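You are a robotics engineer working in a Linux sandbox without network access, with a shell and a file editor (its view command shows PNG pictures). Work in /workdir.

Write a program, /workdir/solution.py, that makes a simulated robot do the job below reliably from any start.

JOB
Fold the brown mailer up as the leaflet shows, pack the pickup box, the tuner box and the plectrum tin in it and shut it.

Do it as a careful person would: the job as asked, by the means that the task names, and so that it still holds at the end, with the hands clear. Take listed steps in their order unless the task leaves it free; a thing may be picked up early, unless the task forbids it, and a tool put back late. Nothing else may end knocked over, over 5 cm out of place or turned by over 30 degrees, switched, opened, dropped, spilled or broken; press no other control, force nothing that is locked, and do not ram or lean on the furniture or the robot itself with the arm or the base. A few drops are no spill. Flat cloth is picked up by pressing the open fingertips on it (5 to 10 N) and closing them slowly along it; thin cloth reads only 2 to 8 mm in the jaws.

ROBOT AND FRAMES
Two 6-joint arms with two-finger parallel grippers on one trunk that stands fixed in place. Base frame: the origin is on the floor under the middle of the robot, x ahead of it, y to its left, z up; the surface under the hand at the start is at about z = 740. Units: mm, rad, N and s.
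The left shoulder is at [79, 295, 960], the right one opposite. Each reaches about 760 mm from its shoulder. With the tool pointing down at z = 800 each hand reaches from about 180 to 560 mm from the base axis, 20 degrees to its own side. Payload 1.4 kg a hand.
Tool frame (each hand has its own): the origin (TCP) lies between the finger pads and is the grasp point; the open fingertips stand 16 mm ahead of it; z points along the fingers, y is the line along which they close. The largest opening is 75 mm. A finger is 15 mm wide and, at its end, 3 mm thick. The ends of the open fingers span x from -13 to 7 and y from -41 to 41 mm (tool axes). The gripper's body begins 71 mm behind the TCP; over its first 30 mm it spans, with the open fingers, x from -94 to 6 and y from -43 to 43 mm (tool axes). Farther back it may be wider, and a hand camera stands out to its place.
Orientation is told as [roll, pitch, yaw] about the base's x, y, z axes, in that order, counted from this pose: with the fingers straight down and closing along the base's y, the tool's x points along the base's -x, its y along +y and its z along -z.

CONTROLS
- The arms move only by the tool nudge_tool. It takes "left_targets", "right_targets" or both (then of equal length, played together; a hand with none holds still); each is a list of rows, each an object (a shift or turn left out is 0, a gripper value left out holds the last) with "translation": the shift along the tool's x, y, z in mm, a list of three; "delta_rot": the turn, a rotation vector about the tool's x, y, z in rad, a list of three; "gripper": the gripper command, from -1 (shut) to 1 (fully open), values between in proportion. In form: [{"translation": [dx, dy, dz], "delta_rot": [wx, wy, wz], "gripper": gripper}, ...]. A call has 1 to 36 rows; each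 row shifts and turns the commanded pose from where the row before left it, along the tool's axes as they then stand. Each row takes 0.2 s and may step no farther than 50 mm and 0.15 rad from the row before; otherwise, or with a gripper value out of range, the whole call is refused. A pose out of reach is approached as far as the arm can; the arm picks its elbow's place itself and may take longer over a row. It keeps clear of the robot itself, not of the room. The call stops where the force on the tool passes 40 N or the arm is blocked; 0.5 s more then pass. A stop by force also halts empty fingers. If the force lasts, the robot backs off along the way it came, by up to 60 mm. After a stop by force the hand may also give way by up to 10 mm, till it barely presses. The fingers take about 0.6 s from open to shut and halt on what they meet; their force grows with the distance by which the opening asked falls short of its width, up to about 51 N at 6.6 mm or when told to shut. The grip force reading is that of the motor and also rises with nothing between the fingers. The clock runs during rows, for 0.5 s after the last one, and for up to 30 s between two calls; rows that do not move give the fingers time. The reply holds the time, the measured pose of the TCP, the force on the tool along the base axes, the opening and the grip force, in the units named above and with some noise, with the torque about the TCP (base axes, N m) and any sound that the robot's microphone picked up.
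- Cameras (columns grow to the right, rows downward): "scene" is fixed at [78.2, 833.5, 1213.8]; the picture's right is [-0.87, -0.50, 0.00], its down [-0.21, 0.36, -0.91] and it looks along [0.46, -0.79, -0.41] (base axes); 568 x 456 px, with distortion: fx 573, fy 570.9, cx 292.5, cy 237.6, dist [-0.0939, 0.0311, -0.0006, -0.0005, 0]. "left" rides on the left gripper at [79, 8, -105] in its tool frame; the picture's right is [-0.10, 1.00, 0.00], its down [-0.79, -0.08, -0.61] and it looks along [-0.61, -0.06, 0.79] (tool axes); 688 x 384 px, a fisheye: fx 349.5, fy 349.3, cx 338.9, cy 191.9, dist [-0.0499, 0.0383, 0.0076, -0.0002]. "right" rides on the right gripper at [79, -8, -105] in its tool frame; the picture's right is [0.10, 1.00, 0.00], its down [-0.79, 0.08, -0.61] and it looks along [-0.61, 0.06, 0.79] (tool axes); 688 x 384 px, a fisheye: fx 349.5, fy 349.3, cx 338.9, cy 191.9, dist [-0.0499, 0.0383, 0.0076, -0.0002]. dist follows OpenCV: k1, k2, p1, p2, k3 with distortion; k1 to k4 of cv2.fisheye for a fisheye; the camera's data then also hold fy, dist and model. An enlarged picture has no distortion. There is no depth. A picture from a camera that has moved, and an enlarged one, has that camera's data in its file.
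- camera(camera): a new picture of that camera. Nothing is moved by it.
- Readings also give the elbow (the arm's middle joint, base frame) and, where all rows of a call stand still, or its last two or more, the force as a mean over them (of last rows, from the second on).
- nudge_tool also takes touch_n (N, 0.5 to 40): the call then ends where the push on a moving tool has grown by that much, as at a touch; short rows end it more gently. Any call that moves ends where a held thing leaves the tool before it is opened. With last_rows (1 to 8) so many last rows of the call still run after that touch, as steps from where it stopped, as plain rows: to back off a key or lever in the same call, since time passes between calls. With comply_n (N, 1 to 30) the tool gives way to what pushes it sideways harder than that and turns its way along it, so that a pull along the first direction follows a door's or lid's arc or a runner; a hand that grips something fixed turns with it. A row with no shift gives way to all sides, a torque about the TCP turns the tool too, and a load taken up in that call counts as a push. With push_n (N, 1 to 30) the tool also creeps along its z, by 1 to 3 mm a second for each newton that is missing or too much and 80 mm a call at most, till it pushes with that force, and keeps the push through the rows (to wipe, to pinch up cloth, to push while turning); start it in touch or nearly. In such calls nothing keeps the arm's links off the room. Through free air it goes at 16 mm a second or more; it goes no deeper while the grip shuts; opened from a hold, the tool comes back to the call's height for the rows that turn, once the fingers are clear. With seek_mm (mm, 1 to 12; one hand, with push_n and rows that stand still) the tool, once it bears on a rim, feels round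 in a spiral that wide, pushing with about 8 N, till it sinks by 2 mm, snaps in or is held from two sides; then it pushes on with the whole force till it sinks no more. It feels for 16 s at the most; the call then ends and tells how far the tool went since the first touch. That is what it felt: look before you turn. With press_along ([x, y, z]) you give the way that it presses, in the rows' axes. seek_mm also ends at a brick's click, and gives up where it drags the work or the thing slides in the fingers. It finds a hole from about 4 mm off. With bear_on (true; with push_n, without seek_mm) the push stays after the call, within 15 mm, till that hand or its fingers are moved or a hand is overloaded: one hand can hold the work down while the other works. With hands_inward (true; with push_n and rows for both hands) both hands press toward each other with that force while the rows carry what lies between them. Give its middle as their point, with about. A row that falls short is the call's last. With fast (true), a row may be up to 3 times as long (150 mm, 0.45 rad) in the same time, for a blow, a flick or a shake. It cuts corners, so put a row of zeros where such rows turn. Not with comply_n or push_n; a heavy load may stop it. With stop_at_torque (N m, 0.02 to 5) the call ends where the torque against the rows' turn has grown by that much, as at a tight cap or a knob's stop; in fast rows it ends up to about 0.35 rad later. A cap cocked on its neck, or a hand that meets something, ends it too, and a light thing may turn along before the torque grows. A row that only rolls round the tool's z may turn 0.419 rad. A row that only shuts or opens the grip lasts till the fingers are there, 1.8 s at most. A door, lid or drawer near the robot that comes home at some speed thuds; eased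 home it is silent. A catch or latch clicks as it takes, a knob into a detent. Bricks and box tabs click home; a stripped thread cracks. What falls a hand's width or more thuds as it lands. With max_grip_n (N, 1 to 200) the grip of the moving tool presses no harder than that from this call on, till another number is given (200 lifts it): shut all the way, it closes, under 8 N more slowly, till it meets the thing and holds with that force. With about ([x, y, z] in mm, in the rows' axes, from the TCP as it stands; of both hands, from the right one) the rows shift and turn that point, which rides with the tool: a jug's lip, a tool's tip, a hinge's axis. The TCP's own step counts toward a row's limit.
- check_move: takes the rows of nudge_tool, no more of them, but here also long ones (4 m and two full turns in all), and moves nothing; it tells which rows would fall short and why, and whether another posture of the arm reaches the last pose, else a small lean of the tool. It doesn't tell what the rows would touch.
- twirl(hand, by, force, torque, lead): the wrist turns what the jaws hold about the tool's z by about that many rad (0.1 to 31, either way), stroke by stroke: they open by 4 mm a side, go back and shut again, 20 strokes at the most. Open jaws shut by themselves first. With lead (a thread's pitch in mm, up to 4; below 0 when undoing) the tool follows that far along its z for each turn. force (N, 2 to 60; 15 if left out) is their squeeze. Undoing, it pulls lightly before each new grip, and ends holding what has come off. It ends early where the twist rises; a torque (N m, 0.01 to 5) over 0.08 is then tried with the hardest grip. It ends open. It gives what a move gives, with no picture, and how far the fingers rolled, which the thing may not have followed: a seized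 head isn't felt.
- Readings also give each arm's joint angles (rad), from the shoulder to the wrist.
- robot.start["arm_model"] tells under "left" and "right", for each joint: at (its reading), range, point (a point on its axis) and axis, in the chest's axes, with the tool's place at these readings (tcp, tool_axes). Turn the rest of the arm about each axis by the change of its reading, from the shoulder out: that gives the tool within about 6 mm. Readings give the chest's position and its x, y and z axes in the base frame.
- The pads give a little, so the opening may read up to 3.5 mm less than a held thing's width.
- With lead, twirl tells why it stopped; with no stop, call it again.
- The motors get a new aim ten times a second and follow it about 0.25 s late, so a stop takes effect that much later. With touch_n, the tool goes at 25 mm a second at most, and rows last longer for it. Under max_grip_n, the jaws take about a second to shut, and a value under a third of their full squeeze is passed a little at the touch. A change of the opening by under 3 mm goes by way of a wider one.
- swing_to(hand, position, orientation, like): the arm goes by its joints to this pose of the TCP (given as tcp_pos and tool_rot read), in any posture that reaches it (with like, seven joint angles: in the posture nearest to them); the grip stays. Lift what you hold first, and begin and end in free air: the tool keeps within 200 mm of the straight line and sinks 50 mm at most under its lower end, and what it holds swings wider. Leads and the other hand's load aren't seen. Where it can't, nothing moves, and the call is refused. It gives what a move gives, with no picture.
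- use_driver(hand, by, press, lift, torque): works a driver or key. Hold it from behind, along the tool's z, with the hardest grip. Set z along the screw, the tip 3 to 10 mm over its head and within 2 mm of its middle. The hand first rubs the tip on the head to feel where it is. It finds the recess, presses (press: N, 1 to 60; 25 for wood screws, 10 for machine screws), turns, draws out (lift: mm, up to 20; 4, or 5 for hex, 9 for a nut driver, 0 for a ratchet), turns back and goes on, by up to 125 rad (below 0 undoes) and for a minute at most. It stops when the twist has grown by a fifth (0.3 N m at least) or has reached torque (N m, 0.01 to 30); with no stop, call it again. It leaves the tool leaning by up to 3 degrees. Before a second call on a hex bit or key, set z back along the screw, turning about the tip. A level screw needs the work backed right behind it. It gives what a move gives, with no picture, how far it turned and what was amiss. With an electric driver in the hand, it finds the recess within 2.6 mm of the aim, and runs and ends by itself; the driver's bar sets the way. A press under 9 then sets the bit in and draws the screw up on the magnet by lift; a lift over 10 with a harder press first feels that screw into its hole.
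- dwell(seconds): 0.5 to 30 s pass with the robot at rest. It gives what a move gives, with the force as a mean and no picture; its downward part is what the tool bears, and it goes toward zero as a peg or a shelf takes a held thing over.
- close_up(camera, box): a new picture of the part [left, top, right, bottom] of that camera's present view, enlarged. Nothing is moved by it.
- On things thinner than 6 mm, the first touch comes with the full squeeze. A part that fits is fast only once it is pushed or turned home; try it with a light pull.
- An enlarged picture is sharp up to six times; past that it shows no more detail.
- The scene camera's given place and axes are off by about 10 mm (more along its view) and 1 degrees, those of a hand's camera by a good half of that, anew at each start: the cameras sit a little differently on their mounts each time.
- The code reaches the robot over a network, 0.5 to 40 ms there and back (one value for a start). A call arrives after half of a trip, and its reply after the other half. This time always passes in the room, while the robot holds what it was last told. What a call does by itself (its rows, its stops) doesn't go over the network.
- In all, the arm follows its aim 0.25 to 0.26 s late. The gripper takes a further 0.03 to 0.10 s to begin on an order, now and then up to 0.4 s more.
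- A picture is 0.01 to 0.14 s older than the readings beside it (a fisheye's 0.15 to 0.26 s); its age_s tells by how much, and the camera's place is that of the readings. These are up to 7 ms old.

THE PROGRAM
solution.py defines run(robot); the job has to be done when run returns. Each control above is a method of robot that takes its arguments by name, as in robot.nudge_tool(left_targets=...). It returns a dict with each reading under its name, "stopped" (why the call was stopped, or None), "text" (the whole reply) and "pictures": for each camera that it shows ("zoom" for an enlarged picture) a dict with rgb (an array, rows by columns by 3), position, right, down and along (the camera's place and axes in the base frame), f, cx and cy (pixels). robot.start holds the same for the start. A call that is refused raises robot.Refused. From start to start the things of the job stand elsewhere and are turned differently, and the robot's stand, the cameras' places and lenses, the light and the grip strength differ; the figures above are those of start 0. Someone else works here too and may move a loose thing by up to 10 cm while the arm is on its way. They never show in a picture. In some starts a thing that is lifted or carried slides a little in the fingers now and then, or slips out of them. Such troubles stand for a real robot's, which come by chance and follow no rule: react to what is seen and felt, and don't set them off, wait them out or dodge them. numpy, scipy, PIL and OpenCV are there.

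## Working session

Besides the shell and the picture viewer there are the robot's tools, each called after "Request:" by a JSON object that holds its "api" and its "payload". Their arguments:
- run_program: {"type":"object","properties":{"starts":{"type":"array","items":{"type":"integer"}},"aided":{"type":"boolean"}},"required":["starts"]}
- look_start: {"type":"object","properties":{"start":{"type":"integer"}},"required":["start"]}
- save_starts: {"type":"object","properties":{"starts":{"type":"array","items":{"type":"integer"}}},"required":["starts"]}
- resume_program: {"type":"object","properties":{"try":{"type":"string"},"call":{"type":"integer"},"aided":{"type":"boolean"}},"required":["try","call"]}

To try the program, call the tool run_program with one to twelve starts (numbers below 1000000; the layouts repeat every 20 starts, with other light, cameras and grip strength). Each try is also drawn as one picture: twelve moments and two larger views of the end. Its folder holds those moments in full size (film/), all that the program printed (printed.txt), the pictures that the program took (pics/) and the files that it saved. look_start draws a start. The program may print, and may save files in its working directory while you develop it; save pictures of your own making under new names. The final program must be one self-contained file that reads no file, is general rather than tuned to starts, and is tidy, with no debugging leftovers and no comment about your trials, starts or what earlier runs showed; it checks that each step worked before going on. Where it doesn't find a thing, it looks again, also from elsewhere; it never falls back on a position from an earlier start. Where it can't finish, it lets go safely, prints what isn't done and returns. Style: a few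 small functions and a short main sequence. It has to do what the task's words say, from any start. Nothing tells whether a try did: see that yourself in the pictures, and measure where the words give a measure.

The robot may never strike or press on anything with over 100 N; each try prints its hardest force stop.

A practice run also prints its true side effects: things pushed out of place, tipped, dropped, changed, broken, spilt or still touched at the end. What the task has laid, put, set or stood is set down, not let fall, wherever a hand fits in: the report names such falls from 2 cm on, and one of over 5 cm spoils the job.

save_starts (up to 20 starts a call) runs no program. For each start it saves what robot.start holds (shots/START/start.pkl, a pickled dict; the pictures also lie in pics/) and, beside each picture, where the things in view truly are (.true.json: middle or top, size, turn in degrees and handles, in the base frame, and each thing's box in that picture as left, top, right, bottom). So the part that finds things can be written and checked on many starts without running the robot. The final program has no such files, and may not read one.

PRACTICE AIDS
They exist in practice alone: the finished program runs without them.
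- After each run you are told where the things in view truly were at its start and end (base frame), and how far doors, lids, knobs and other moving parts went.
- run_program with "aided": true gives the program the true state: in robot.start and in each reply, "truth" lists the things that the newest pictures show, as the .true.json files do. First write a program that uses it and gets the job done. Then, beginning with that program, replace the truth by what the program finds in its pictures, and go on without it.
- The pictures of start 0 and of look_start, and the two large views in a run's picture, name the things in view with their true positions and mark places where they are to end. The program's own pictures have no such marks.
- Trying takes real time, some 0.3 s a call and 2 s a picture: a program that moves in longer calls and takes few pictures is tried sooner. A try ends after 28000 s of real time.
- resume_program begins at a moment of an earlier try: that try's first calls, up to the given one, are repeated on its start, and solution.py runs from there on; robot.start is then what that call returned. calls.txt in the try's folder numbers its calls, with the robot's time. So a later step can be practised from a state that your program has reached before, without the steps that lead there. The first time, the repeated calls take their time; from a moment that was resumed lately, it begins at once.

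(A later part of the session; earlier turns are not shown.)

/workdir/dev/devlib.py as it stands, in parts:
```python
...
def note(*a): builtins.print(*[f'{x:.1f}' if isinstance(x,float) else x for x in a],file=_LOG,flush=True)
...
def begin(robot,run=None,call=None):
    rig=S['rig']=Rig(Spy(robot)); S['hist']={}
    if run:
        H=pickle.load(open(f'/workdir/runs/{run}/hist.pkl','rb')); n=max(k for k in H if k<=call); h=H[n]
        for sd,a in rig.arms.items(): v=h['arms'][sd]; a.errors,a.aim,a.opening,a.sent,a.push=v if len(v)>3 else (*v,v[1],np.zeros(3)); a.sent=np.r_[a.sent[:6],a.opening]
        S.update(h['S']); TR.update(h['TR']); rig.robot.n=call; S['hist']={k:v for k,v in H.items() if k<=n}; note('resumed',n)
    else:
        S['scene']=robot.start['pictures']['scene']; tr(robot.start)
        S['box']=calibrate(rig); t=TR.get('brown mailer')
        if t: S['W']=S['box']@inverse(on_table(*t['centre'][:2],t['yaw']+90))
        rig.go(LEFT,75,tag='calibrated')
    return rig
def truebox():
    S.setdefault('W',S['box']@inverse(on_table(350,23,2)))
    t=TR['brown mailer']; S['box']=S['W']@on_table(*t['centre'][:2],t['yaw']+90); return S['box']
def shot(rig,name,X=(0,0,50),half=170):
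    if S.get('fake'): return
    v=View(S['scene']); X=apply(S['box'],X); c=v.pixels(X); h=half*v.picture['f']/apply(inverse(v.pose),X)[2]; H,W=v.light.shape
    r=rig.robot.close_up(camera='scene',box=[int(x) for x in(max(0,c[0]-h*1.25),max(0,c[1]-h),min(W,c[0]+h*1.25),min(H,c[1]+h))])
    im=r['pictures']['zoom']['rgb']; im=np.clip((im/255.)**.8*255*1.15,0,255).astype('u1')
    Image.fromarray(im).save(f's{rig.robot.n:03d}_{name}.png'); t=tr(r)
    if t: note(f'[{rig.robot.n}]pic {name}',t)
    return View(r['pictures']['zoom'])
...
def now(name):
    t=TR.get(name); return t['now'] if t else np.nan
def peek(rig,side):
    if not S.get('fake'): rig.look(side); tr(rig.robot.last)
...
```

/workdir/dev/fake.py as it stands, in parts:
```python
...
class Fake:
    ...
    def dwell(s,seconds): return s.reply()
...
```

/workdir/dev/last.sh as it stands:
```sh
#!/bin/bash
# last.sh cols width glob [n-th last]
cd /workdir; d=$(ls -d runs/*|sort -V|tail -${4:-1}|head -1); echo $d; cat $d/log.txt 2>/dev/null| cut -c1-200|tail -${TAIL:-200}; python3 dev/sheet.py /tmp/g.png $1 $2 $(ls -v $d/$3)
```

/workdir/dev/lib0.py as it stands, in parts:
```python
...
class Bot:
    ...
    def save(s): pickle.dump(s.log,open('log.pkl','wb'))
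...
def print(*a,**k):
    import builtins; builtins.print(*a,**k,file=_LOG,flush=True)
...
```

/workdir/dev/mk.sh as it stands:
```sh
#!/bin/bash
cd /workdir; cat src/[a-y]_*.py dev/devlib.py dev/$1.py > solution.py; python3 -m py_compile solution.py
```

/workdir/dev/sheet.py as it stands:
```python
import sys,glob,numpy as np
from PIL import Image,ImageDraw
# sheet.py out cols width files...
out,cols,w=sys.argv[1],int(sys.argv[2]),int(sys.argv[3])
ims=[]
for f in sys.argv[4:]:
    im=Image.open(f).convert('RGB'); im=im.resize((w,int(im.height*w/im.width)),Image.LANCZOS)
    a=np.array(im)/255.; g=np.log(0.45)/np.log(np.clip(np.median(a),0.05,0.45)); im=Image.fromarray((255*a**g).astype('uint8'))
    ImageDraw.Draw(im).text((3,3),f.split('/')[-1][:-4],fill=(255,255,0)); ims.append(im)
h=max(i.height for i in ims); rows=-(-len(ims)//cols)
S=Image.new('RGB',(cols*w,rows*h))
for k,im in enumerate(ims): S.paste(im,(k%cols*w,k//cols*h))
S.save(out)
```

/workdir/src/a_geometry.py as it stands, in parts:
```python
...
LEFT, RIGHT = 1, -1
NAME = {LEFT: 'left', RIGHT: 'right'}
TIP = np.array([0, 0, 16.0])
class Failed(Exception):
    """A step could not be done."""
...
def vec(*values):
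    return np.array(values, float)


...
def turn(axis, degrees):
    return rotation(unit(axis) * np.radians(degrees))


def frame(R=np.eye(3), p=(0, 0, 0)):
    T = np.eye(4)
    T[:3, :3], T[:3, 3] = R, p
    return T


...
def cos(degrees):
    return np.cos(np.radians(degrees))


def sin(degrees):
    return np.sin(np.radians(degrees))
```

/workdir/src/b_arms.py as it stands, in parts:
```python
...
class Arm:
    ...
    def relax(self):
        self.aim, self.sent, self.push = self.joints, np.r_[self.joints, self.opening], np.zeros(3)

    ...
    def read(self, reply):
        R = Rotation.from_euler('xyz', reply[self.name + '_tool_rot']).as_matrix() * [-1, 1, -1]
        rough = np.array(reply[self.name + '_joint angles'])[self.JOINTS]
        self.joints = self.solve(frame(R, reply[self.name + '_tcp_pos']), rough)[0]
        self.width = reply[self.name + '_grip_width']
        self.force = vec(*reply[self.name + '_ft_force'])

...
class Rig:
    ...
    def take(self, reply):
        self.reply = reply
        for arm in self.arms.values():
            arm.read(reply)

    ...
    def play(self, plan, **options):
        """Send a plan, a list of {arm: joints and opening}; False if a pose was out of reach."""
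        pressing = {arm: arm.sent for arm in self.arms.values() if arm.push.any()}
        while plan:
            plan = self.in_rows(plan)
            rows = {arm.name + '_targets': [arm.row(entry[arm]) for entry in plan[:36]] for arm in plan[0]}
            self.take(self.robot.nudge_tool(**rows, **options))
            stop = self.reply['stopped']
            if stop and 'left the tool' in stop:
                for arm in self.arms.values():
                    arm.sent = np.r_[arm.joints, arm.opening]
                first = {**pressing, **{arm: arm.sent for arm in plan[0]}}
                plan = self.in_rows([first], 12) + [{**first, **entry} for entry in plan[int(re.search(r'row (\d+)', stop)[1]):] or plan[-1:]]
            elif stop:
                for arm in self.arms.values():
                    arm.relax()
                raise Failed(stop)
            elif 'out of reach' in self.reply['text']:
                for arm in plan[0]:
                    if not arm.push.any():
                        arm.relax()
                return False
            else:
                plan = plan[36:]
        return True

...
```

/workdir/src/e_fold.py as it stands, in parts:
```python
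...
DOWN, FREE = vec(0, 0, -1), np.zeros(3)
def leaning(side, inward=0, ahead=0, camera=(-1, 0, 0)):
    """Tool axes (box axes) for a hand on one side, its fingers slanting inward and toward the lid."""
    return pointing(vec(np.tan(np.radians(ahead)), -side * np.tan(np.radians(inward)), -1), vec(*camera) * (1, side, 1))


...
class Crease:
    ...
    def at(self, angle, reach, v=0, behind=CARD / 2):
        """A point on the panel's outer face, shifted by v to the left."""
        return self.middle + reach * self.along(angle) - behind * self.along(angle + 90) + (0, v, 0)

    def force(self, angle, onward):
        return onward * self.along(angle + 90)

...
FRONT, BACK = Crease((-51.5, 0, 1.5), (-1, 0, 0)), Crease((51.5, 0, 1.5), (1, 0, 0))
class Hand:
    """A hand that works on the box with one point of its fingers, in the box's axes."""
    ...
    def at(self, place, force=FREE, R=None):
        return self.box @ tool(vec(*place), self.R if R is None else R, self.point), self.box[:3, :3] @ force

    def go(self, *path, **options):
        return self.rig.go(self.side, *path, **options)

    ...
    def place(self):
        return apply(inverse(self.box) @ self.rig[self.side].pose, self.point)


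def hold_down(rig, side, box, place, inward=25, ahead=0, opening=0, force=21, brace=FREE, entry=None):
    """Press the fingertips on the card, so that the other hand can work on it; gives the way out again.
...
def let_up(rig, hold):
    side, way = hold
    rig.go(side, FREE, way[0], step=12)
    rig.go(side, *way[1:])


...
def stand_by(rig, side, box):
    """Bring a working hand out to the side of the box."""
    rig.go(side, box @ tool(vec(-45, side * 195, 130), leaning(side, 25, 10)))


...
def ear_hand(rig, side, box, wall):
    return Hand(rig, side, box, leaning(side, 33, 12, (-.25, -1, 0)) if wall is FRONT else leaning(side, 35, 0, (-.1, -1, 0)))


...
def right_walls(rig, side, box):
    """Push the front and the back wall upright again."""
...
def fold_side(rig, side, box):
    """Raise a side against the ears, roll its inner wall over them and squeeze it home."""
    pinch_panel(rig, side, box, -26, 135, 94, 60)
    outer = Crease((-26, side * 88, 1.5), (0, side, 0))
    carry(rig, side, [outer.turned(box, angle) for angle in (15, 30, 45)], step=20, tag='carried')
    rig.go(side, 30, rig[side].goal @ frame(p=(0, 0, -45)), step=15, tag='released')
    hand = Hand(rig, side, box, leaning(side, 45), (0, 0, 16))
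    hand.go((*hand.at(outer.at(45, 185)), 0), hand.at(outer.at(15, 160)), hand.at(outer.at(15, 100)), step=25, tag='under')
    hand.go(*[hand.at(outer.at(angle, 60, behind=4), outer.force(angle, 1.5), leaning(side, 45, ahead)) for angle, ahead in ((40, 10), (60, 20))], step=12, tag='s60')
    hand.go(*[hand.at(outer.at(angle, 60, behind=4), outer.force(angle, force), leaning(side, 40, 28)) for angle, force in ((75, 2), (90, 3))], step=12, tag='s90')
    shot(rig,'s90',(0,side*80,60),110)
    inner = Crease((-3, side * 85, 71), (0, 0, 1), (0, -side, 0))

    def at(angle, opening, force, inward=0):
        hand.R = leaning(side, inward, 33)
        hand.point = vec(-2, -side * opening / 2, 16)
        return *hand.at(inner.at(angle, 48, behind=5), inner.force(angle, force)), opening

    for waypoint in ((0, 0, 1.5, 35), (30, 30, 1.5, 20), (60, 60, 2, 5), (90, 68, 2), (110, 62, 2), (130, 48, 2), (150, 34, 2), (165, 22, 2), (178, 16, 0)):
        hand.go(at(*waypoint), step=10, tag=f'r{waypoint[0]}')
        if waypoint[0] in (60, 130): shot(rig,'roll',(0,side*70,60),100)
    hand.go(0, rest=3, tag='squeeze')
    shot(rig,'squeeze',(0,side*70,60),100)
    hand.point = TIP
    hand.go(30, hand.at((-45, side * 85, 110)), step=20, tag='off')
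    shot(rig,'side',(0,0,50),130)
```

View /tmp/g.png

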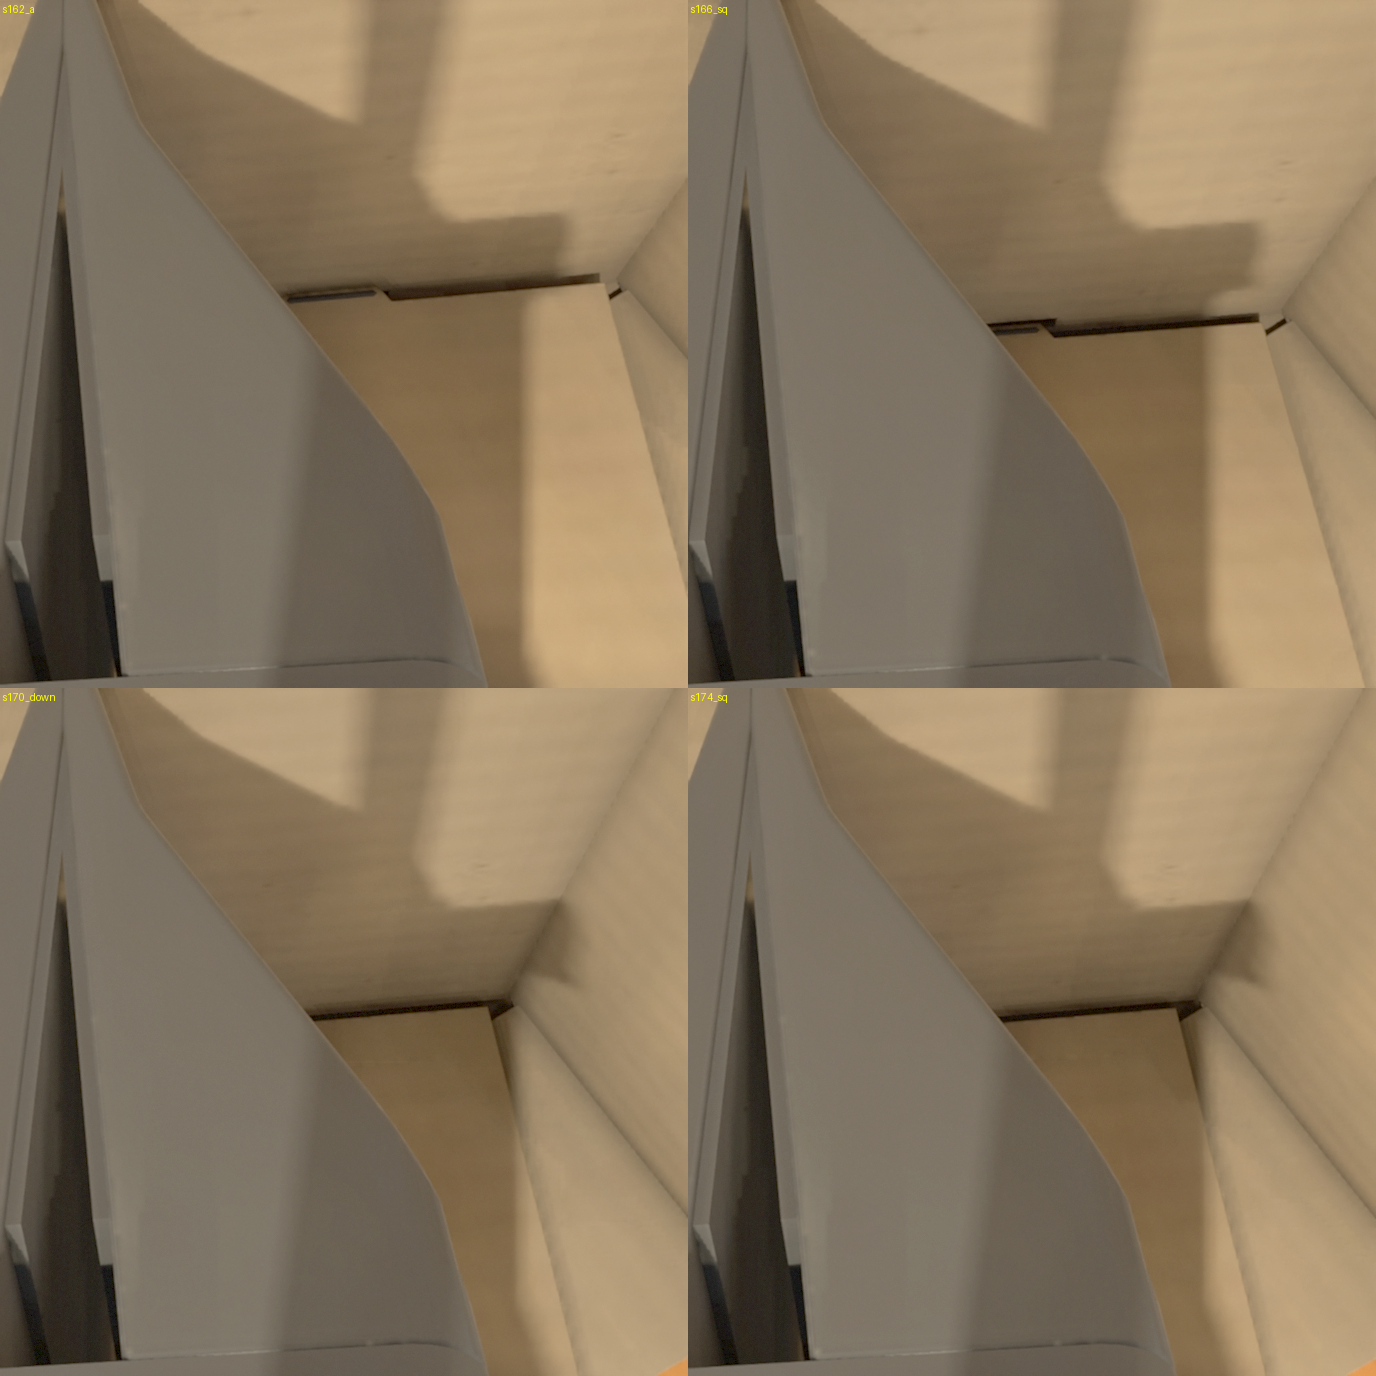

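```bash
cd /workdir && python3 -c "
from PIL import Image
import numpy as np
a=Image.open('runs/050_start4/s162_a.png'); b=Image.open('runs/050_start4/s166_sq.png'); print(a.size)
s=a.width/688
A=a.crop([int(x*s) for x in (270,255,430,325)]).resize((1120,490),Image.BICUBIC).rotate(180)
B=b.crop([int(x*s) for x in (270,290,430,360)]).resize((1120,490),Image.BICUBIC).rotate(180)
S=Image.new('RGB',(1120,980)); S.paste(A,(0,0)); S.paste(B,(0,490))
x=np.array(S)/255.; Image.fromarray((255*x**.6).astype('u1')).resize((800,700)).save('/tmp/g.png')"
```

```text
(688, 688)
```

View /tmp/g.png

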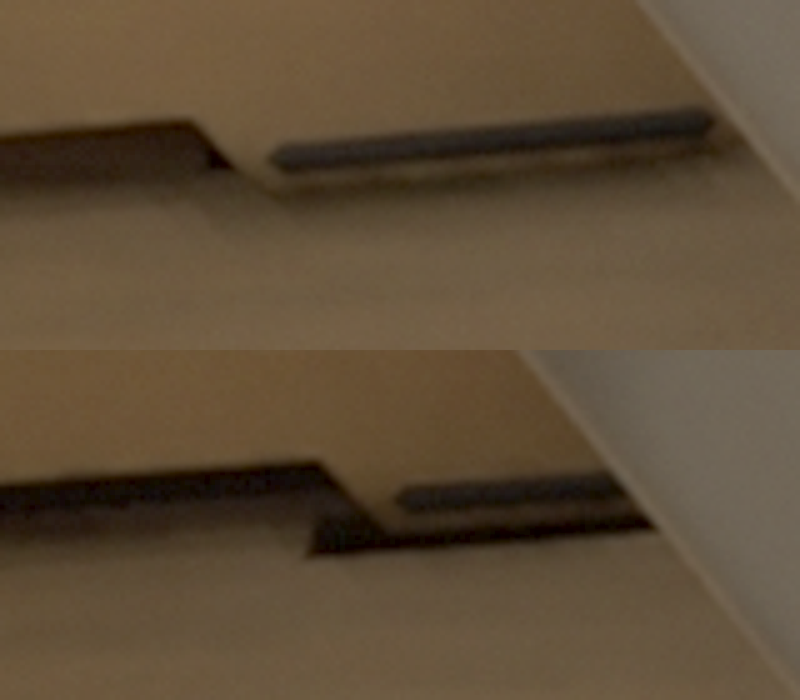

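```bash
cd /workdir
cat > dev/e22.py <<'E'
@guarded
def run(robot):
    rig=begin(robot,'043_start4',160); B=truebox(); s=RIGHT
    rig[LEFT].relax(); rig.go(LEFT,20*DOWN,step=10,tag='H')
    h=Hand(rig,s,B,leaning(s,0,28)); peek(rig,LEFT)
    def ang(t):
        r=rig.reply; a=[now('right '+k) for k in('outer wall','wall top','inner wall')]
        tab=88+68*cos(a[0])+7*cos(a[0]+a[1])+69*cos(sum(a)),1.5+68*sin(a[0])+7*sin(a[0]+a[1])+69*sin(sum(a))
        note(t,vec(*a),'tab %.2f %.2f'%tab,'N',r['right_grasp_force'],'w',rig[s].width,'tip',h.place.round(),'F',rig[s].force.round(),now('front wall'),now('back wall'))
    p=vec(-8,-85,4); h.go(h.at(p),step=6); h.go(12*DOWN,step=6,tag='W'); ang('start')
    rig.go(LEFT,FREE); rig.go(LEFT,frame(p=(0,30,110))@rig[LEFT].goal,step=15); stand_by(rig,LEFT,B)
    shot(rig,'a',(0,0,50),130)
    hand=ear_hand(rig,LEFT,B,FRONT)
    outside=[hand.at(FRONT.at(55,45,v,16)+(0,0,w)) for v,w in((190,50),(160,5),(62,5))]
    hand.go(*outside,step=30)
    hand.go(hand.at(FRONT.at(92,45,62,4),FRONT.force(90,5)),step=10,rest=2,tag='front')
    hand.go(*outside[::-1],step=30,tag='off'); stand_by(rig,LEFT,B)
    hand=Hand(rig,LEFT,B,leaning(LEFT,45),(4,0,16))
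    hand.go(hand.at(BACK.at(60,130,185)),hand.at(BACK.at(48,100,160)),hand.at(BACK.at(48,90,72)),step=25)
    hand.go(*[hand.at(BACK.at(a,r,66),BACK.force(a,f)) for a,r,f in((60,80,1),(72,66,2),(82,58,3),(92,56,5))],step=10,rest=2,tag='back')
    shot(rig,'b',(0,0,50),130); ang('up')
    h.go(8,rest=2); ang('sq8')
    for a in (-8,-16): h.go(h.at(p,12*DOWN,leaning(s,a,28)),step=3); ang(f'  lean{a}')
    shot(rig,'c',(0,0,50),130)
    h.go(h.at(p),20); ang('open')
    h.go(40,h.at((-45, s * 85, 110)), step=20); ang('off')
    shot(rig,'d',(0,0,50),130)
E
dev/mk.sh e22 && python3 dev/fake.py 043_start4 160
```

```text
dry run done off [ 89.7  68.3 107.1] tab 75
```

Request:
{"api": "resume_program", "payload": {"try": "043_start4", "call": 160, "aided": true}}

```text
start 4: the program ran to its end; ended at 283 s after 23 calls; force stops 0; side effects: parts mailer right side is still touched; parts mailer right inner is still touched; picture: runs/053_start4/film.png
truly, at the start (base frame, mm): brown mailer middle [350.0, 23.0, 741.0], turned -88.0 degrees; pickup box middle [485.0, 279.0, 749.0], turned 94.0 degrees; brown mailer inside top [354.0, 23.0, 743.0], turned -88.0 degrees; tuner box middle [460.0, -209.0, 748.0], turned -97.0 degrees; plectrum tin middle [578.0, -170.0, 748.0], turned 2.0 degrees; brown mailer right inner wall middle [355.0, -173.0, 741.0], turned to -0.0 degrees (shut 90.0, open 0.0); brown mailer right wall top middle [354.0, -137.0, 741.0], turned to -0.0 degrees (shut 90.0, open 0.0); brown mailer right outer wall middle [353.0, -99.0, 741.0], turned to -0.0 degrees (shut 90.0, open 0.0); red plug middle [383.0, -325.0, 747.0], turned -90.0 degrees; brown mailer right front ear middle [269.0, -87.0, 741.0], turned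 to -0.0 degrees (shut 90.0, open 0.0); brown mailer right back ear middle [437.0, -82.0, 741.0], turned to 0.0 degrees (shut 90.0, open 0.0); brown mailer left front ear middle [263.0, 128.0, 741.0], turned to -0.0 degrees (shut 90.0, open 0.0); red patch lead middle [284.0, -355.0, 743.0]; brown mailer front wall middle [265.0, 21.0, 741.0], turned to 0.0 degrees (shut 90.0, open 0.0); red plug middle [383.0, -385.0, 747.0], turned -90.0 degrees; brown mailer left outer wall middle [346.0, 146.0, 741.0], turned to -0.0 degrees (shut 90.0, open 0.0)
truly, at the end (base frame, mm): brown mailer middle [332.0, 23.0, 801.0], turned -86.0 degrees; brown mailer inside top [336.0, 23.0, 800.0], turned -86.0 degrees; tuner box middle [460.0, -209.0, 748.0], turned -98.0 degrees; plectrum tin middle [578.0, -170.0, 748.0], turned 2.0 degrees; brown mailer right front ear middle [321.0, -52.0, 871.0], turned to 88.3 degrees (shut 90.0, open 0.0); brown mailer right inner wall middle [360.0, -34.0, 852.0], turned to 94.2 degrees (shut 90.0, open 0.0); brown mailer right outer wall middle [355.0, -59.0, 846.0], turned to 87.5 degrees (shut 90.0, open 0.0); brown mailer left back ear middle [398.0, 131.0, 768.0], turned to -0.8 degrees (shut 90.0, open 0.0); brown mailer right wall top middle [374.0, -50.0, 876.0], turned to 52.3 degrees (shut 90.0, open 0.0); brown mailer left lid wing middle [475.0, 137.0, 804.0], turned to -1.7 degrees (shut 90.0, open 0.0); brown mailer right back ear middle [401.0, -56.0, 825.0], turned to 87.9 degrees (shut 90.0, open 0.0); brown mailer front wall middle [293.0, 31.0, 860.0], turned to 68.0 degrees (shut 90.0, open 0.0); brown mailer left outer wall middle [325.0, 143.0, 779.0], turned to 2.6 degrees (shut 90.0, open 0.0); brown mailer back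 wall middle [407.0, 26.0, 789.0], turned to 57.6 degrees (shut 90.0, open 0.0); brown mailer left wall top middle [323.0, 180.0, 773.0], turned to 1.0 degrees (shut 90.0, open 0.0); brown mailer lid middle [482.0, 37.0, 824.0], turned to -1.3 degrees (shut 90.0, open 0.0)
truly, parts that move: brown mailer right inner wall turns from 90 (shut) to 0 (open) degrees: -0 at the start, -0 to 116.9 on the way, 94.2 at the end; brown mailer right wall top turns from 90 (shut) to 0 (open) degrees: -0 at the start, -0 to 67.2 on the way, 52.3 at the end; brown mailer right outer wall turns from 90 (shut) to 0 (open) degrees: -0 at the start, -0 to 90.4 on the way, 87.5 at the end; brown mailer right front ear turns from 90 (shut) to 0 (open) degrees: -0 at the start, -0 to 90.3 on the way, 88.3 at the end; brown mailer right back ear turns from 90 (shut) to 0 (open) degrees: 0 at the start, 0 to 90.2 on the way, 87.9 at the end; brown mailer left front ear turns from 90 (shut) to 0 (open) degrees: -0 at the start, -1.3 to 8.8 on the way, 2.7 at the end; brown mailer front wall turns from 90 (shut) to 0 (open) degrees: 0 at the start, 0 to 69 on the way, 68 at the end; brown mailer left outer wall turns from 90 (shut) to 0 (open) degrees: -0 at the start, -1 to 2.6 on the way, 2.6 at the end
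```

```bash
cd /workdir && dev/last.sh 2 500 's*.png'
```

```text
runs/053_start4
resumed 160
[161]H l:-36,32,5 e-2,5,-4 F1,0,21 w0 bm@389,47,741,2,0
[163] r:-3,-84,13 e5,1,9 F-1,-3,3 w12 riw=114 rwt=64
   [164] left the tool
[165]W r:-11,-84,3 e-3,1,-1 F1,-0,10 w12 bm@390,47,741,3,0 fw=59 rwt=65
start [ 89.7  65.4 112.5] tab 79.12 3.51 N 0.5 w 11.8 tip [-11. -84.   3.] F [ 1. -0. 10.] 58.7 62.9
[167] l:-38,39,30 e0,0,0 F-1,-1,-1 w0 
   STOP None ['left hand out of reach, approached as far as the arm can: row 3 (row 3: the arm would meet the other arm; short by 14.0 mm and 0.0 rad)']
[170] l:-92,67,35 e-1,5,1 F-1,2,0 w0 bm@391,46,741,2,0 lfe=9 fw=63
[171]front l:-38,72,46 e15,10,-0 F-2,1,-1 w0 bm@412,43,745,-10,2 pb@512,280,749,204,0 row=90 fw=69 low=-1
[172]off l:-89,189,79 e2,-1,-1 F1,0,-1 w0 bm@410,43,742,-8,1 lfe=3
[173] l:-44,195,130 e1,-0,0 F-2,-0,-1 w0 bm@409,43,742,-8,0
[174] l:127,83,68 e9,11,0 F6,3,-0 w0 bm@410,42,743,-9,1
[175]back l:28,68,55 e-25,1,-2 F1,0,0 w0 bm@410,41,742,-9,1 riw=116 rwt=64 llw=5
[176]pic b bw=68
up [ 90.   63.8 115.9] tab 81.36 3.59 N 5.4 w 12.9 tip [ -9. -87.   3.] F [ 0.  0. 11.] 68.5 68.4
[177] r:-9,-87,3 e-1,-2,-1 F1,0,11 w10 bm@405,42,741,-6,0 llw=-3 bw=67
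sq8 [ 90.1  62.9 116.9] tab 81.52 3.68 N 26.3 w 9.9 tip [ -9. -87.   3.] F [ 1.  0. 11.] 68.5 66.8
[178] r:-6,-84,3 e2,0,-1 F0,-7,13 w10 bm@406,46,741,-4,0 low=1 llw=-7
  lean-8 [ 90.4  62.8 116.9] tab 81.40 3.65 N 23.8 w 9.8 tip [ -6. -84.   3.] F [ 1. -7. 13.] 68.5 66.8
[179] r:1,-61,5 e9,22,1 F-0,-7,13 w11 bm@411,71,742,-3,1 llw=-10
  lean-16 [ 90.4  64.2 115.6] tab 81.44 3.50 N 29.6 w 10.6 tip [  1. -61.   5.] F [-0. -7. 13.] 68.5 66.8
[181] r:-0,-79,6 e7,6,1 F1,1,0 w20 bm@406,55,741,-3,0 riw=113 bw=62 llw=-2
open [ 89.8  63.5 113.2] tab 77.77 3.77 N 0.2 w 20.1 tip [ -0. -79.   6.] F [1. 1. 0.] 68.5 62.1
[182] r:-50,-87,104 e-5,-2,-6 F1,0,-2 w40 bm@334,23,802,4,32 riw=95 row=88 rwt=52 low=2 bw=58 l=-1
off [87.6 52.5 94.8] tab 45.80 17.48 N 0.5 w 40.4 tip [-50. -87. 104.] F [ 1.  0. -2.] 68.1 57.7
[183]pic d bm@332,23,801,4,33
```

View /tmp/g.png

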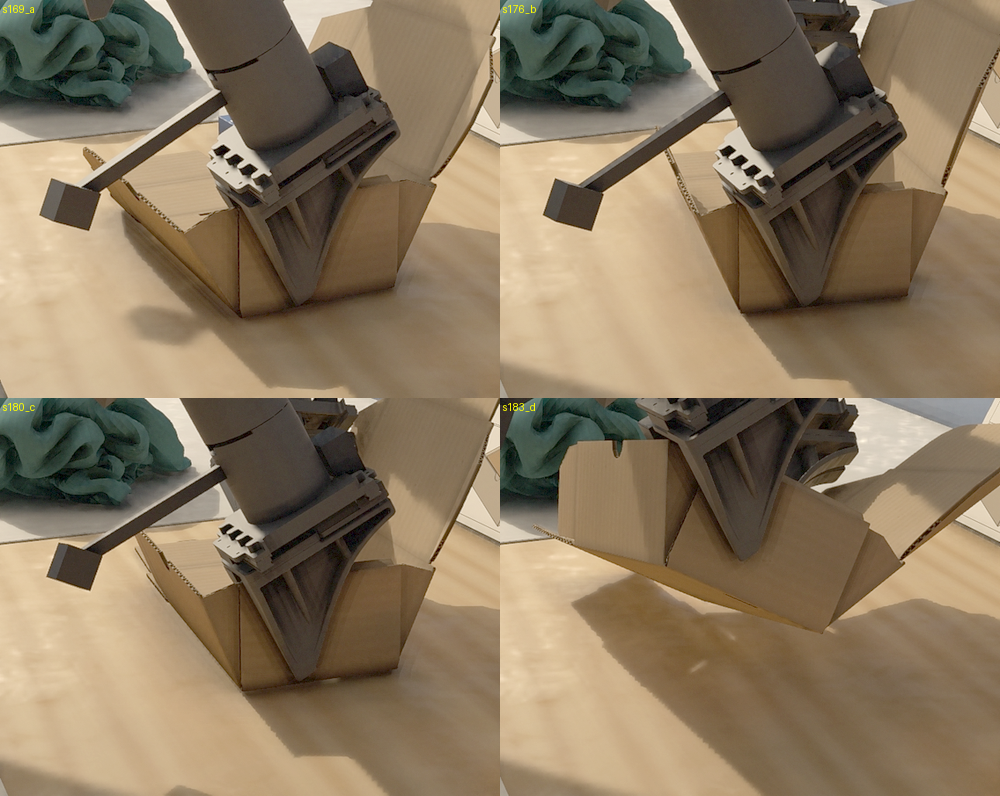

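```bash
cd /workdir
python3 - <<'E'
import re
s=open('src/e_fold.py').read()
i=s.index("    hand.go(0, rest=3, tag='squeeze')")
s=s[:i]+'''    ang(rig, side, 'before')
    hand.go(7, rest=3, tag='squeeze'); ang(rig, side, 'squeezed')
    hand.point = TIP
    for lean in (-6, -12):
        hand.go(hand.at((-3, side * 84.5, 26), FREE, leaning(side, lean, 33)), step=3); ang(rig, side, f'lean{lean}')
    shot(rig,'squeeze',(0,side*70,60),100)
    hand.go(hand.at((-3, side * 84.5, 26)), 30, step=10); ang(rig, side, 'open')
    hand.go(60, hand.at((-45, side * 75, 110)), step=20, tag='off'); ang(rig, side, 'off')
    shot(rig,'side',(0,0,50),130)


def flatten_wing(rig, side, box):
    """Squeeze a wing flat with the lid, and stand the back wall upright by it."""
    def at(angle, out, behind):
        R = turn((0, 1, 0), angle - 90).T @ leaning(side, 45, 0, (0, -1, 0))
        return hand.at(BACK.at(angle, 112 + out, side * (70 + out), behind), R=R)

    hand = Hand(rig, side, box, None)
    hand.go((*at(80, 75, -12), 75), at(80, 0, -12), step=30, tag='around')
    peek(rig, side)
    hand.go((*at(88, 0, 0), 20), (*at(92, 0, 0), 0), step=8, rest=2, tag='flat')
    rig.take(rig.robot.dwell(seconds=15)); shot(rig,'flat',(30,side*70,100),130)
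    hand.go((*at(86, 0, 0), 40), at(86, 75, 0), step=20, tag='off')
'''
open('src/e_fold.py','w').write(s)
open('dev/devlib.py','a').write('''
def ang(rig,side,t):
    r=rig.reply; n=NAME[side]; a=[now(f'{n} {k}') for k in('outer wall','wall top','inner wall')]
    tab=88+68*cos(a[0])+7*cos(a[0]+a[1])+69*cos(sum(a)),1.5+68*sin(a[0])+7*sin(a[0]+a[1])+69*sin(sum(a))
    note('  ',t,vec(*a),'tab %.1f %.1f'%tab,'N',r[n+'_grasp_force'],'w',rig[side].width,'walls',now('front wall'),now('back wall'))
''')
E
cat > dev/e22.py <<'E'
@guarded
def run(robot):
    rig=begin(robot,'049_start4',134); B=truebox(); s=LEFT
    H=hold_down(rig,-s,B,(6,-s*34),inward=30,ahead=16)
    right_walls(rig,s,B); B=truebox()
    stand_by(rig,s,B)
    fold_side(rig,s,B); stand_by(rig,s,B); let_up(rig,H); stand_by(rig,-s,B); B=truebox(); s=RIGHT
    H=hold_down(rig,-s,B,(6,-s*34),inward=30,ahead=16)
    flatten_wing(rig,s,B); stand_by(rig,s,B); B=truebox()
    fold_side(rig,s,B); stand_by(rig,s,B); let_up(rig,H); stand_by(rig,-s,B)
    shot(rig,'box',(0,0,50),130)
E
dev/mk.sh e22 && python3 -c "
import pickle;print([k for k in pickle.load(open('runs/049_start4/hist.pkl','rb')) if 128<k<146])"; sed -n 128,137p runs/049_start4/calls.txt;  python3 dev/fake.py 049_start4 133
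```

```text
[130, 131, 132, 133, 135, 136, 137, 138, 139, 140, 141, 142, 143, 145]
128 354.2 s nudge_tool
129 379.8 s dwell
130 382.0 s nudge_tool
131 385.0 s nudge_tool
132 386.6 s nudge_tool
133 388.4 s nudge_tool
134 388.4 s close_up
135 390.3 s nudge_tool
136 392.5 s nudge_tool
137 395.8 s nudge_tool
dry run done    off [ 0. -0. -0.] tab 232.0
```

```bash
cd /workdir && sed -i "s/'049_start4',134/'049_start4',133/" dev/e22.py && dev/mk.sh e22
```

```text
(no output)
```

Request:
{"api": "resume_program", "payload": {"try": "049_start4", "call": 133, "aided": true}}

```text
start 4: the program ran to its end; ended at 497 s after 43 calls; force stops 0; side effects: none; picture: runs/054_start4/film.png
truly, at the start (base frame, mm): brown mailer middle [350.0, 23.0, 741.0], turned -88.0 degrees; pickup box middle [485.0, 279.0, 749.0], turned 94.0 degrees; brown mailer inside top [354.0, 23.0, 743.0], turned -88.0 degrees; tuner box middle [460.0, -209.0, 748.0], turned -97.0 degrees; plectrum tin middle [578.0, -170.0, 748.0], turned 2.0 degrees; brown mailer right inner wall middle [355.0, -173.0, 741.0], turned to -0.0 degrees (shut 90.0, open 0.0); brown mailer right wall top middle [354.0, -137.0, 741.0], turned to -0.0 degrees (shut 90.0, open 0.0); brown mailer right outer wall middle [353.0, -99.0, 741.0], turned to -0.0 degrees (shut 90.0, open 0.0); red plug middle [383.0, -325.0, 747.0], turned -90.0 degrees; brown mailer right front ear middle [269.0, -87.0, 741.0], turned to -0.0 degrees (shut 90.0, open 0.0); brown mailer right back ear middle [437.0, -82.0, 741.0], turned to 0.0 degrees (shut 90.0, open 0.0); brown mailer left front ear middle [263.0, 128.0, 741.0], turned to -0.0 degrees (shut 90.0, open 0.0); red patch lead middle [284.0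, -355.0, 743.0]; brown mailer front wall middle [265.0, 21.0, 741.0], turned to 0.0 degrees (shut 90.0, open 0.0); red plug middle [383.0, -385.0, 747.0], turned -90.0 degrees; brown mailer left outer wall middle [346.0, 146.0, 741.0], turned to -0.0 degrees (shut 90.0, open 0.0)
truly, at the end (base frame, mm): brown mailer middle [368.0, 33.0, 741.0], turned -74.0 degrees; pickup box middle [485.0, 279.0, 749.0], turned 94.0 degrees; brown mailer inside top [372.0, 34.0, 743.0], turned -74.0 degrees; tuner box middle [466.0, -219.0, 748.0], turned -99.0 degrees; plectrum tin middle [578.0, -170.0, 748.0], turned 2.0 degrees; brown mailer back wall middle [423.0, 48.0, 775.0], turned to 81.3 degrees (shut 90.0, open 0.0); brown mailer right back ear middle [425.0, -43.0, 777.0], turned to 81.7 degrees (shut 90.0, open 0.0); brown mailer front wall middle [307.0, 15.0, 773.0], turned to 68.8 degrees (shut 90.0, open 0.0); brown mailer right front ear middle [350.0, -58.0, 780.0], turned to 95.2 degrees (shut 90.0, open 0.0); brown mailer lid middle [435.0, 52.0, 858.0], turned to -0.2 degrees (shut 90.0, open 0.0); brown mailer right lid wing middle [448.0, -46.0, 860.0], turned to 33.4 degrees (shut 90.0, open 0.0); brown mailer left back ear middle [377.0, 125.0, 777.0], turned to 86.2 degrees (shut 90.0, open 0.0); brown mailer right outer wall middle [401.0, -85.0, 742.0], turned to 0.0 degrees (shut 90.0, open 0.0); brown mailer left front ear middle [305.0, 103.0, 780.0], turned to 90.9 degrees (shut 90.0, open 0.0); brown mailer left inner wall middle [315.0, 222.0, 742.0], turned to -0.0 degrees (shut 90.0, open 0.0); brown mailer left wall top middle [325.0, 187.0, 742.0], turned to -0.0 degrees (shut 90.0, open 0.0)
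truly, parts that move: brown mailer right inner wall turns from 90 (shut) to 0 (open) degrees: -0 at the start, -0 to -0 on the way, -0 at the end; brown mailer right wall top turns from 90 (shut) to 0 (open) degrees: -0 at the start, -0 to -0 on the way, 0 at the end; brown mailer right outer wall turns from 90 (shut) to 0 (open) degrees: -0 at the start, -0 to 0.1 on the way, 0 at the end; brown mailer right front ear turns from 90 (shut) to 0 (open) degrees: -0 at the start, -4.2 to 158.9 on the way, 95.2 at the end; brown mailer right back ear turns from 90 (shut) to 0 (open) degrees: 0 at the start, -7.9 to 137.1 on the way, 81.7 at the end; brown mailer left front ear turns from 90 (shut) to 0 (open) degrees: -0 at the start, -4.2 to 151.9 on the way, 90.9 at the end; brown mailer front wall turns from 90 (shut) to 0 (open) degrees: 0 at the start, 0 to 136.8 on the way, 68.8 at the end; brown mailer left outer wall turns from 90 (shut) to 0 (open) degrees: -0 at the start, -0 to 0.1 on the way, 0 at the end
```

```bash
cd /workdir; dev/last.sh 4 350 's*.png'
```

```text
runs/054_start4
resumed 133
[134] r:25,-13,77 e0,0,0 F-2,-9,10 w0 bm@382,52,741,1,0
   STOP None ['right hand out of reach, approached as far as the arm can: row 17 (row 17: the arm would meet the other arm; short by 18.0 mm and 0.0 rad)']
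[135]hold r:25,-13,77 e17,17,72 F-1,-9,11 w0 
   STOP None ['right hand out of reach, approached as far as the arm can: row 1 (row 1: the arm would meet the other arm; short by 9.0 mm and 0.017 rad)']
[137]back l:44,68,55 e-11,2,-3 F2,-0,-0 w0 bm@370,50,741,8,0 bw=85
[138]off l:80,191,104 e0,1,3 F1,-0,0 w0 
[140] l:-90,65,38 e-2,3,1 F-2,1,1 w0 bm@370,39,741,13,0 tb@463,-214,748,-9,0
[141]front l:-39,64,52 e14,2,5 F-1,1,1 w0 bm@373,34,741,13,0 tb@466,-219,748,-9,0 bw=82 fw=69
[142]off l:-88,150,83 e-0,0,0 F0,0,-2 w0 bm@368,33,741,16,0
[144] l:-25,231,36 e0,0,0 F1,1,3 w24 
   STOP None ["left hand out of reach, approached as far as the arm can: row 6 (row 6: the arm would meet the robot's body; short by 16.0 mm and 0.0 rad)"]
[146] l:-26,231,36 e2,4,27 F1,-1,2 w24 
   STOP None ["left hand out of reach, approached as far as the arm can: row 1 (row 1: the arm would meet the robot's body; short by 7.0 mm and 0.0 rad)"]
[147]in l:-32,204,55 e-3,-15,45 F1,0,0 w24 
[148]pried l:-27,166,141 e1,-6,49 F0,0,-0 w24 
[149]let l:-28,223,56 e0,-3,41 F0,-1,1 w24 
[151]pinch l:-26,185,97 e0,-1,42 F-1,1,1 w0 
[154] l:-31,227,54 e-2,-3,44 F0,0,2 w24 
   STOP None ["left hand out of reach, approached as far as the arm can: row 2 (row 2: the arm would meet the robot's body; short by 4.0 mm and 0.0 rad)"]
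[155]in l:-34,200,74 e-5,-20,63 F-0,0,-0 w24 
[156]pried l:-24,167,164 e4,-6,69 F1,2,-0 w24 
[157]let l:-29,218,75 e-1,-11,58 F0,-0,1 w24 
[159]pinch l:-24,181,116 e2,-5,61 F1,0,-0 w0 
[163]in l:-32,195,77 e-4,-23,67 F0,1,-0 w24 
[164]pried l:-24,163,164 e5,-8,71 F0,0,-1 w24 
[165]let l:-30,217,73 e-2,-11,58 F-0,0,1 w24 
[167]pinch l:-24,180,117 e2,-6,62 F0,-0,0 w0 
[171]in l:-33,199,75 e-4,-20,64 F-1,-1,-0 w24 
[172]pried l:-24,166,165 e4,-7,71 F-0,-1,-1 w24 
[173]let l:-31,219,76 e-2,-13,59 F0,-1,1 w24 
[175]pinch l:-26,181,118 e1,-5,62 F1,0,0 w0 
FAILED a flat panel could not be lifted
```

View /tmp/g.png

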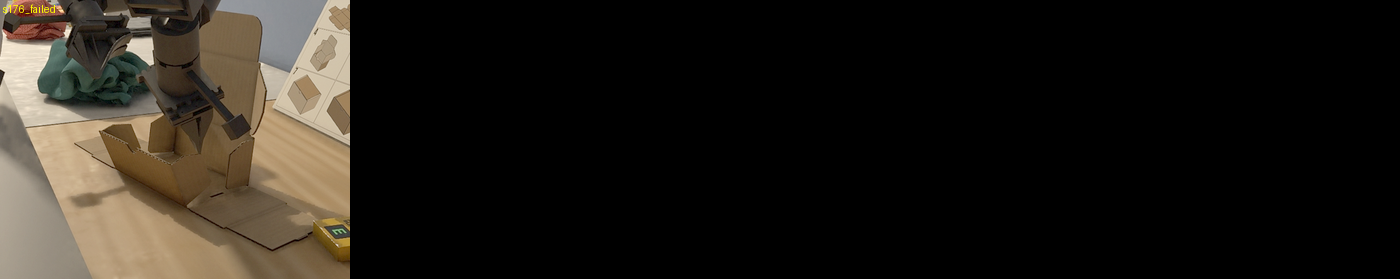

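```bash
cd /workdir && sed -i "s/s=LEFT$/s=LEFT; stand_by(rig,s,B)/" dev/e22.py && python3 - <<'E'
s=open('/workdir/src/b_arms.py').read()
s=s.replace("""                    if not arm.push.any():
                        arm.relax()
                return False
""","""                    arm.relax()
                if S.get('strict'): raise Failed('out of reach')
                return False
""")
open('/workdir/src/b_arms.py','w').write(s)
s=open('/workdir/dev/devlib.py').read()
s=s.replace("    return rig\ndef truebox","    S['strict']=1\n    return rig\ndef truebox")
open('/workdir/dev/devlib.py','w').write(s)
E
dev/mk.sh e22 && python3 dev/fake.py 049_start4 133
```

```text
dry run done    off [ 0. -0. -0.] tab 232.0
```

Request:
{"api": "resume_program", "payload": {"try": "049_start4", "call": 133, "aided": true}}

```text
start 4: the program ran to its end; ended at 399 s after 4 calls; force stops 0; side effects: parts mailer is still touched; picture: runs/055_start4/film.png
truly, at the start (base frame, mm): brown mailer middle [350.0, 23.0, 741.0], turned -88.0 degrees; pickup box middle [485.0, 279.0, 749.0], turned 94.0 degrees; brown mailer inside top [354.0, 23.0, 743.0], turned -88.0 degrees; tuner box middle [460.0, -209.0, 748.0], turned -97.0 degrees; plectrum tin middle [578.0, -170.0, 748.0], turned 2.0 degrees; brown mailer right inner wall middle [355.0, -173.0, 741.0], turned to -0.0 degrees (shut 90.0, open 0.0); brown mailer right wall top middle [354.0, -137.0, 741.0], turned to -0.0 degrees (shut 90.0, open 0.0); brown mailer right outer wall middle [353.0, -99.0, 741.0], turned to -0.0 degrees (shut 90.0, open 0.0); red plug middle [383.0, -325.0, 747.0], turned -90.0 degrees; brown mailer right front ear middle [269.0, -87.0, 741.0],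 turned to -0.0 degrees (shut 90.0, open 0.0); brown mailer right back ear middle [437.0, -82.0, 741.0], turned to 0.0 degrees (shut 90.0, open 0.0); brown mailer left front ear middle [263.0, 128.0, 741.0], turned to -0.0 degrees (shut 90.0, open 0.0); red patch lead middle [284.0, -355.0, 743.0]; brown mailer front wall middle [265.0, 21.0, 741.0], turned to 0.0 degrees (shut 90.0, open 0.0); red plug middle [383.0, -385.0, 747.0], turned -90.0 degrees; brown mailer left outer wall middle [346.0, 146.0, 741.0], turned to -0.0 degrees (shut 90.0, open 0.0)
truly, at the end (base frame, mm): brown mailer middle [383.0, 53.0, 741.0], turned -88.0 degrees; brown mailer inside top [387.0, 53.0, 743.0], turned -88.0 degrees; tuner box middle [460.0, -209.0, 748.0], turned -97.0 degrees; plectrum tin middle [578.0, -170.0, 748.0], turned 2.0 degrees; brown mailer right back ear middle [427.0, -34.0, 780.0], turned to 81.7 degrees (shut 90.0, open 0.0); brown mailer back wall middle [446.0, 54.0, 773.0], turned to 69.4 degrees (shut 90.0, open 0.0); brown mailer right front ear middle [341.0, -31.0, 780.0], turned to 95.3 degrees (shut 90.0, open 0.0); brown mailer front wall middle [317.0, 51.0, 772.0], turned to 65.6 degrees (shut 90.0, open 0.0); brown mailer right outer wall middle [386.0, -70.0, 742.0], turned to 0.0 degrees (shut 90.0, open 0.0); brown mailer right wall top middle [387.0, -107.0, 742.0], turned to -0.0 degrees (shut 90.0, open 0.0); brown mailer left back ear middle [422.0, 140.0, 780.0], turned to 86.3 degrees (shut 90.0, open 0.0); brown mailer lid middle [477.0, 55.0, 852.0], turned to -0.9 degrees (shut 90.0, open 0.0); brown mailer right lid wing middle [466.0, -43.0, 856.0], turned to 33.4 degrees (shut 90.0, open 0.0); brown mailer left front ear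 middle [336.0, 136.0, 781.0], turned to 90.9 degrees (shut 90.0, open 0.0); brown mailer left inner wall middle [377.0, 249.0, 742.0], turned to -0.0 degrees (shut 90.0, open 0.0); brown mailer left wall top middle [378.0, 212.0, 742.0], turned to -0.0 degrees (shut 90.0, open 0.0)
truly, parts that move: brown mailer right inner wall turns from 90 (shut) to 0 (open) degrees: -0 at the start, -0 to -0 on the way, -0 at the end; brown mailer right wall top turns from 90 (shut) to 0 (open) degrees: -0 at the start, -0 to -0 on the way, -0 at the end; brown mailer right outer wall turns from 90 (shut) to 0 (open) degrees: -0 at the start, -0 to -0 on the way, 0 at the end; brown mailer right front ear turns from 90 (shut) to 0 (open) degrees: -0 at the start, -0 to 95.3 on the way, 95.3 at the end; brown mailer right back ear turns from 90 (shut) to 0 (open) degrees: 0 at the start, 0 to 81.7 on the way, 81.7 at the end; brown mailer left front ear turns from 90 (shut) to 0 (open) degrees: -0 at the start, -0 to 90.9 on the way, 90.9 at the end; brown mailer front wall turns from 90 (shut) to 0 (open) degrees: 0 at the start, 0 to 65.6 on the way, 65.6 at the end; brown mailer left outer wall turns from 90 (shut) to 0 (open) degrees: -0 at the start, -0 to 0.1 on the way, 0.1 at the end
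```

```bash
cd /workdir; dev/last.sh 4 350 's*.png'
```

```text
runs/055_start4
resumed 133
[134] l:-47,196,130 e-2,1,-0 F4,1,0 w0 bm@382,52,741,1,0
[136]hold r:13,-28,8 e0,0,0 F1,0,1 w0 bm@383,53,741,2,0
   STOP stopped in row 8 (right hand): the arm was blocked (hand on something outside); the commanded pose is now the measured one ['stops so far: 1', 'stopped in row 8 (right hand): the arm was block
FAILED stopped in row 8 (right hand): the arm was blocked (hand on something outside); 
```

View /tmp/g.png

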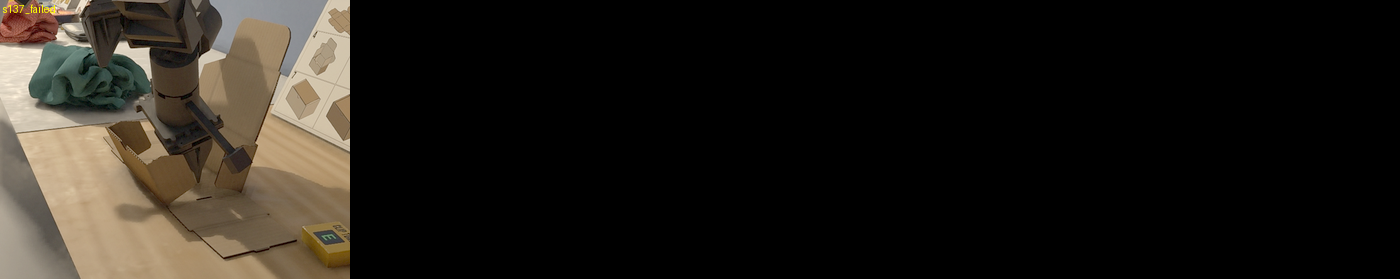

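```bash
cd /workdir && grep STOP runs/055_start4/log.txt; tail -5 runs/055_start4/calls.txt; grep -l blocked runs/*/log.txt; grep -h hold runs/04[6-9]*/log.txt | cut -c1-80
```

```text
   STOP stopped in row 8 (right hand): the arm was blocked (hand on something outside); the commanded pose is now the measured one ['stops so far: 1', 'stopped in row 8 (right hand): the arm was blocked (hand on something outside); the commanded pose is now the measured one']
133 388.5 s nudge_tool
134 392.0 s nudge_tool
135 396.3 s nudge_tool
136 399.0 s nudge_tool
137 399.1 s close_up
runs/009_start4/log.txt
runs/046_start4/log.txt
runs/048_start4/log.txt
runs/055_start4/log.txt
[38]hold l:156,53,3 e-6,6,-2 F1,1,23 w20 bm@350,23,742,2,0
[50]hold l:-70,41,5 e2,3,2 F0,1,22 w20 
[56]hold l:-23,33,5 e2,6,1 F-1,0,21 w20 bm@353,26,741,2,0
[63]hold l:-33,3,3 e-3,5,-1 F-1,1,21 w0 bm@382,52,741,1,0 bw=29
[73]hold l:17,15,5 e-1,3,1 F-0,2,24 w0 bm@383,52,741,0,0 bw=72 l=-0
[84]hold r:4,-39,2 e4,-7,-1 F3,0,16 w56 
[110]hold l:-4,45,3 e-4,13,-0 F-0,1,24 w56 
[73]hold l:18,15,5 e-0,3,2 F0,1,21 w0 bm@381,53,741,1,0
[73]hold l:24,9,3 e-5,3,-1 F1,1,24 w0 bm@381,53,741,1,0 bw=68
[84]hold r:-7,-36,0 e-7,-5,-3 F1,2,18 w56 
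[110]hold l:-1,34,5 e-1,2,1 F-0,1,22 w56 
[136]hold l:4,38,3 e-4,7,-1 F-1,1,22 w0 
```

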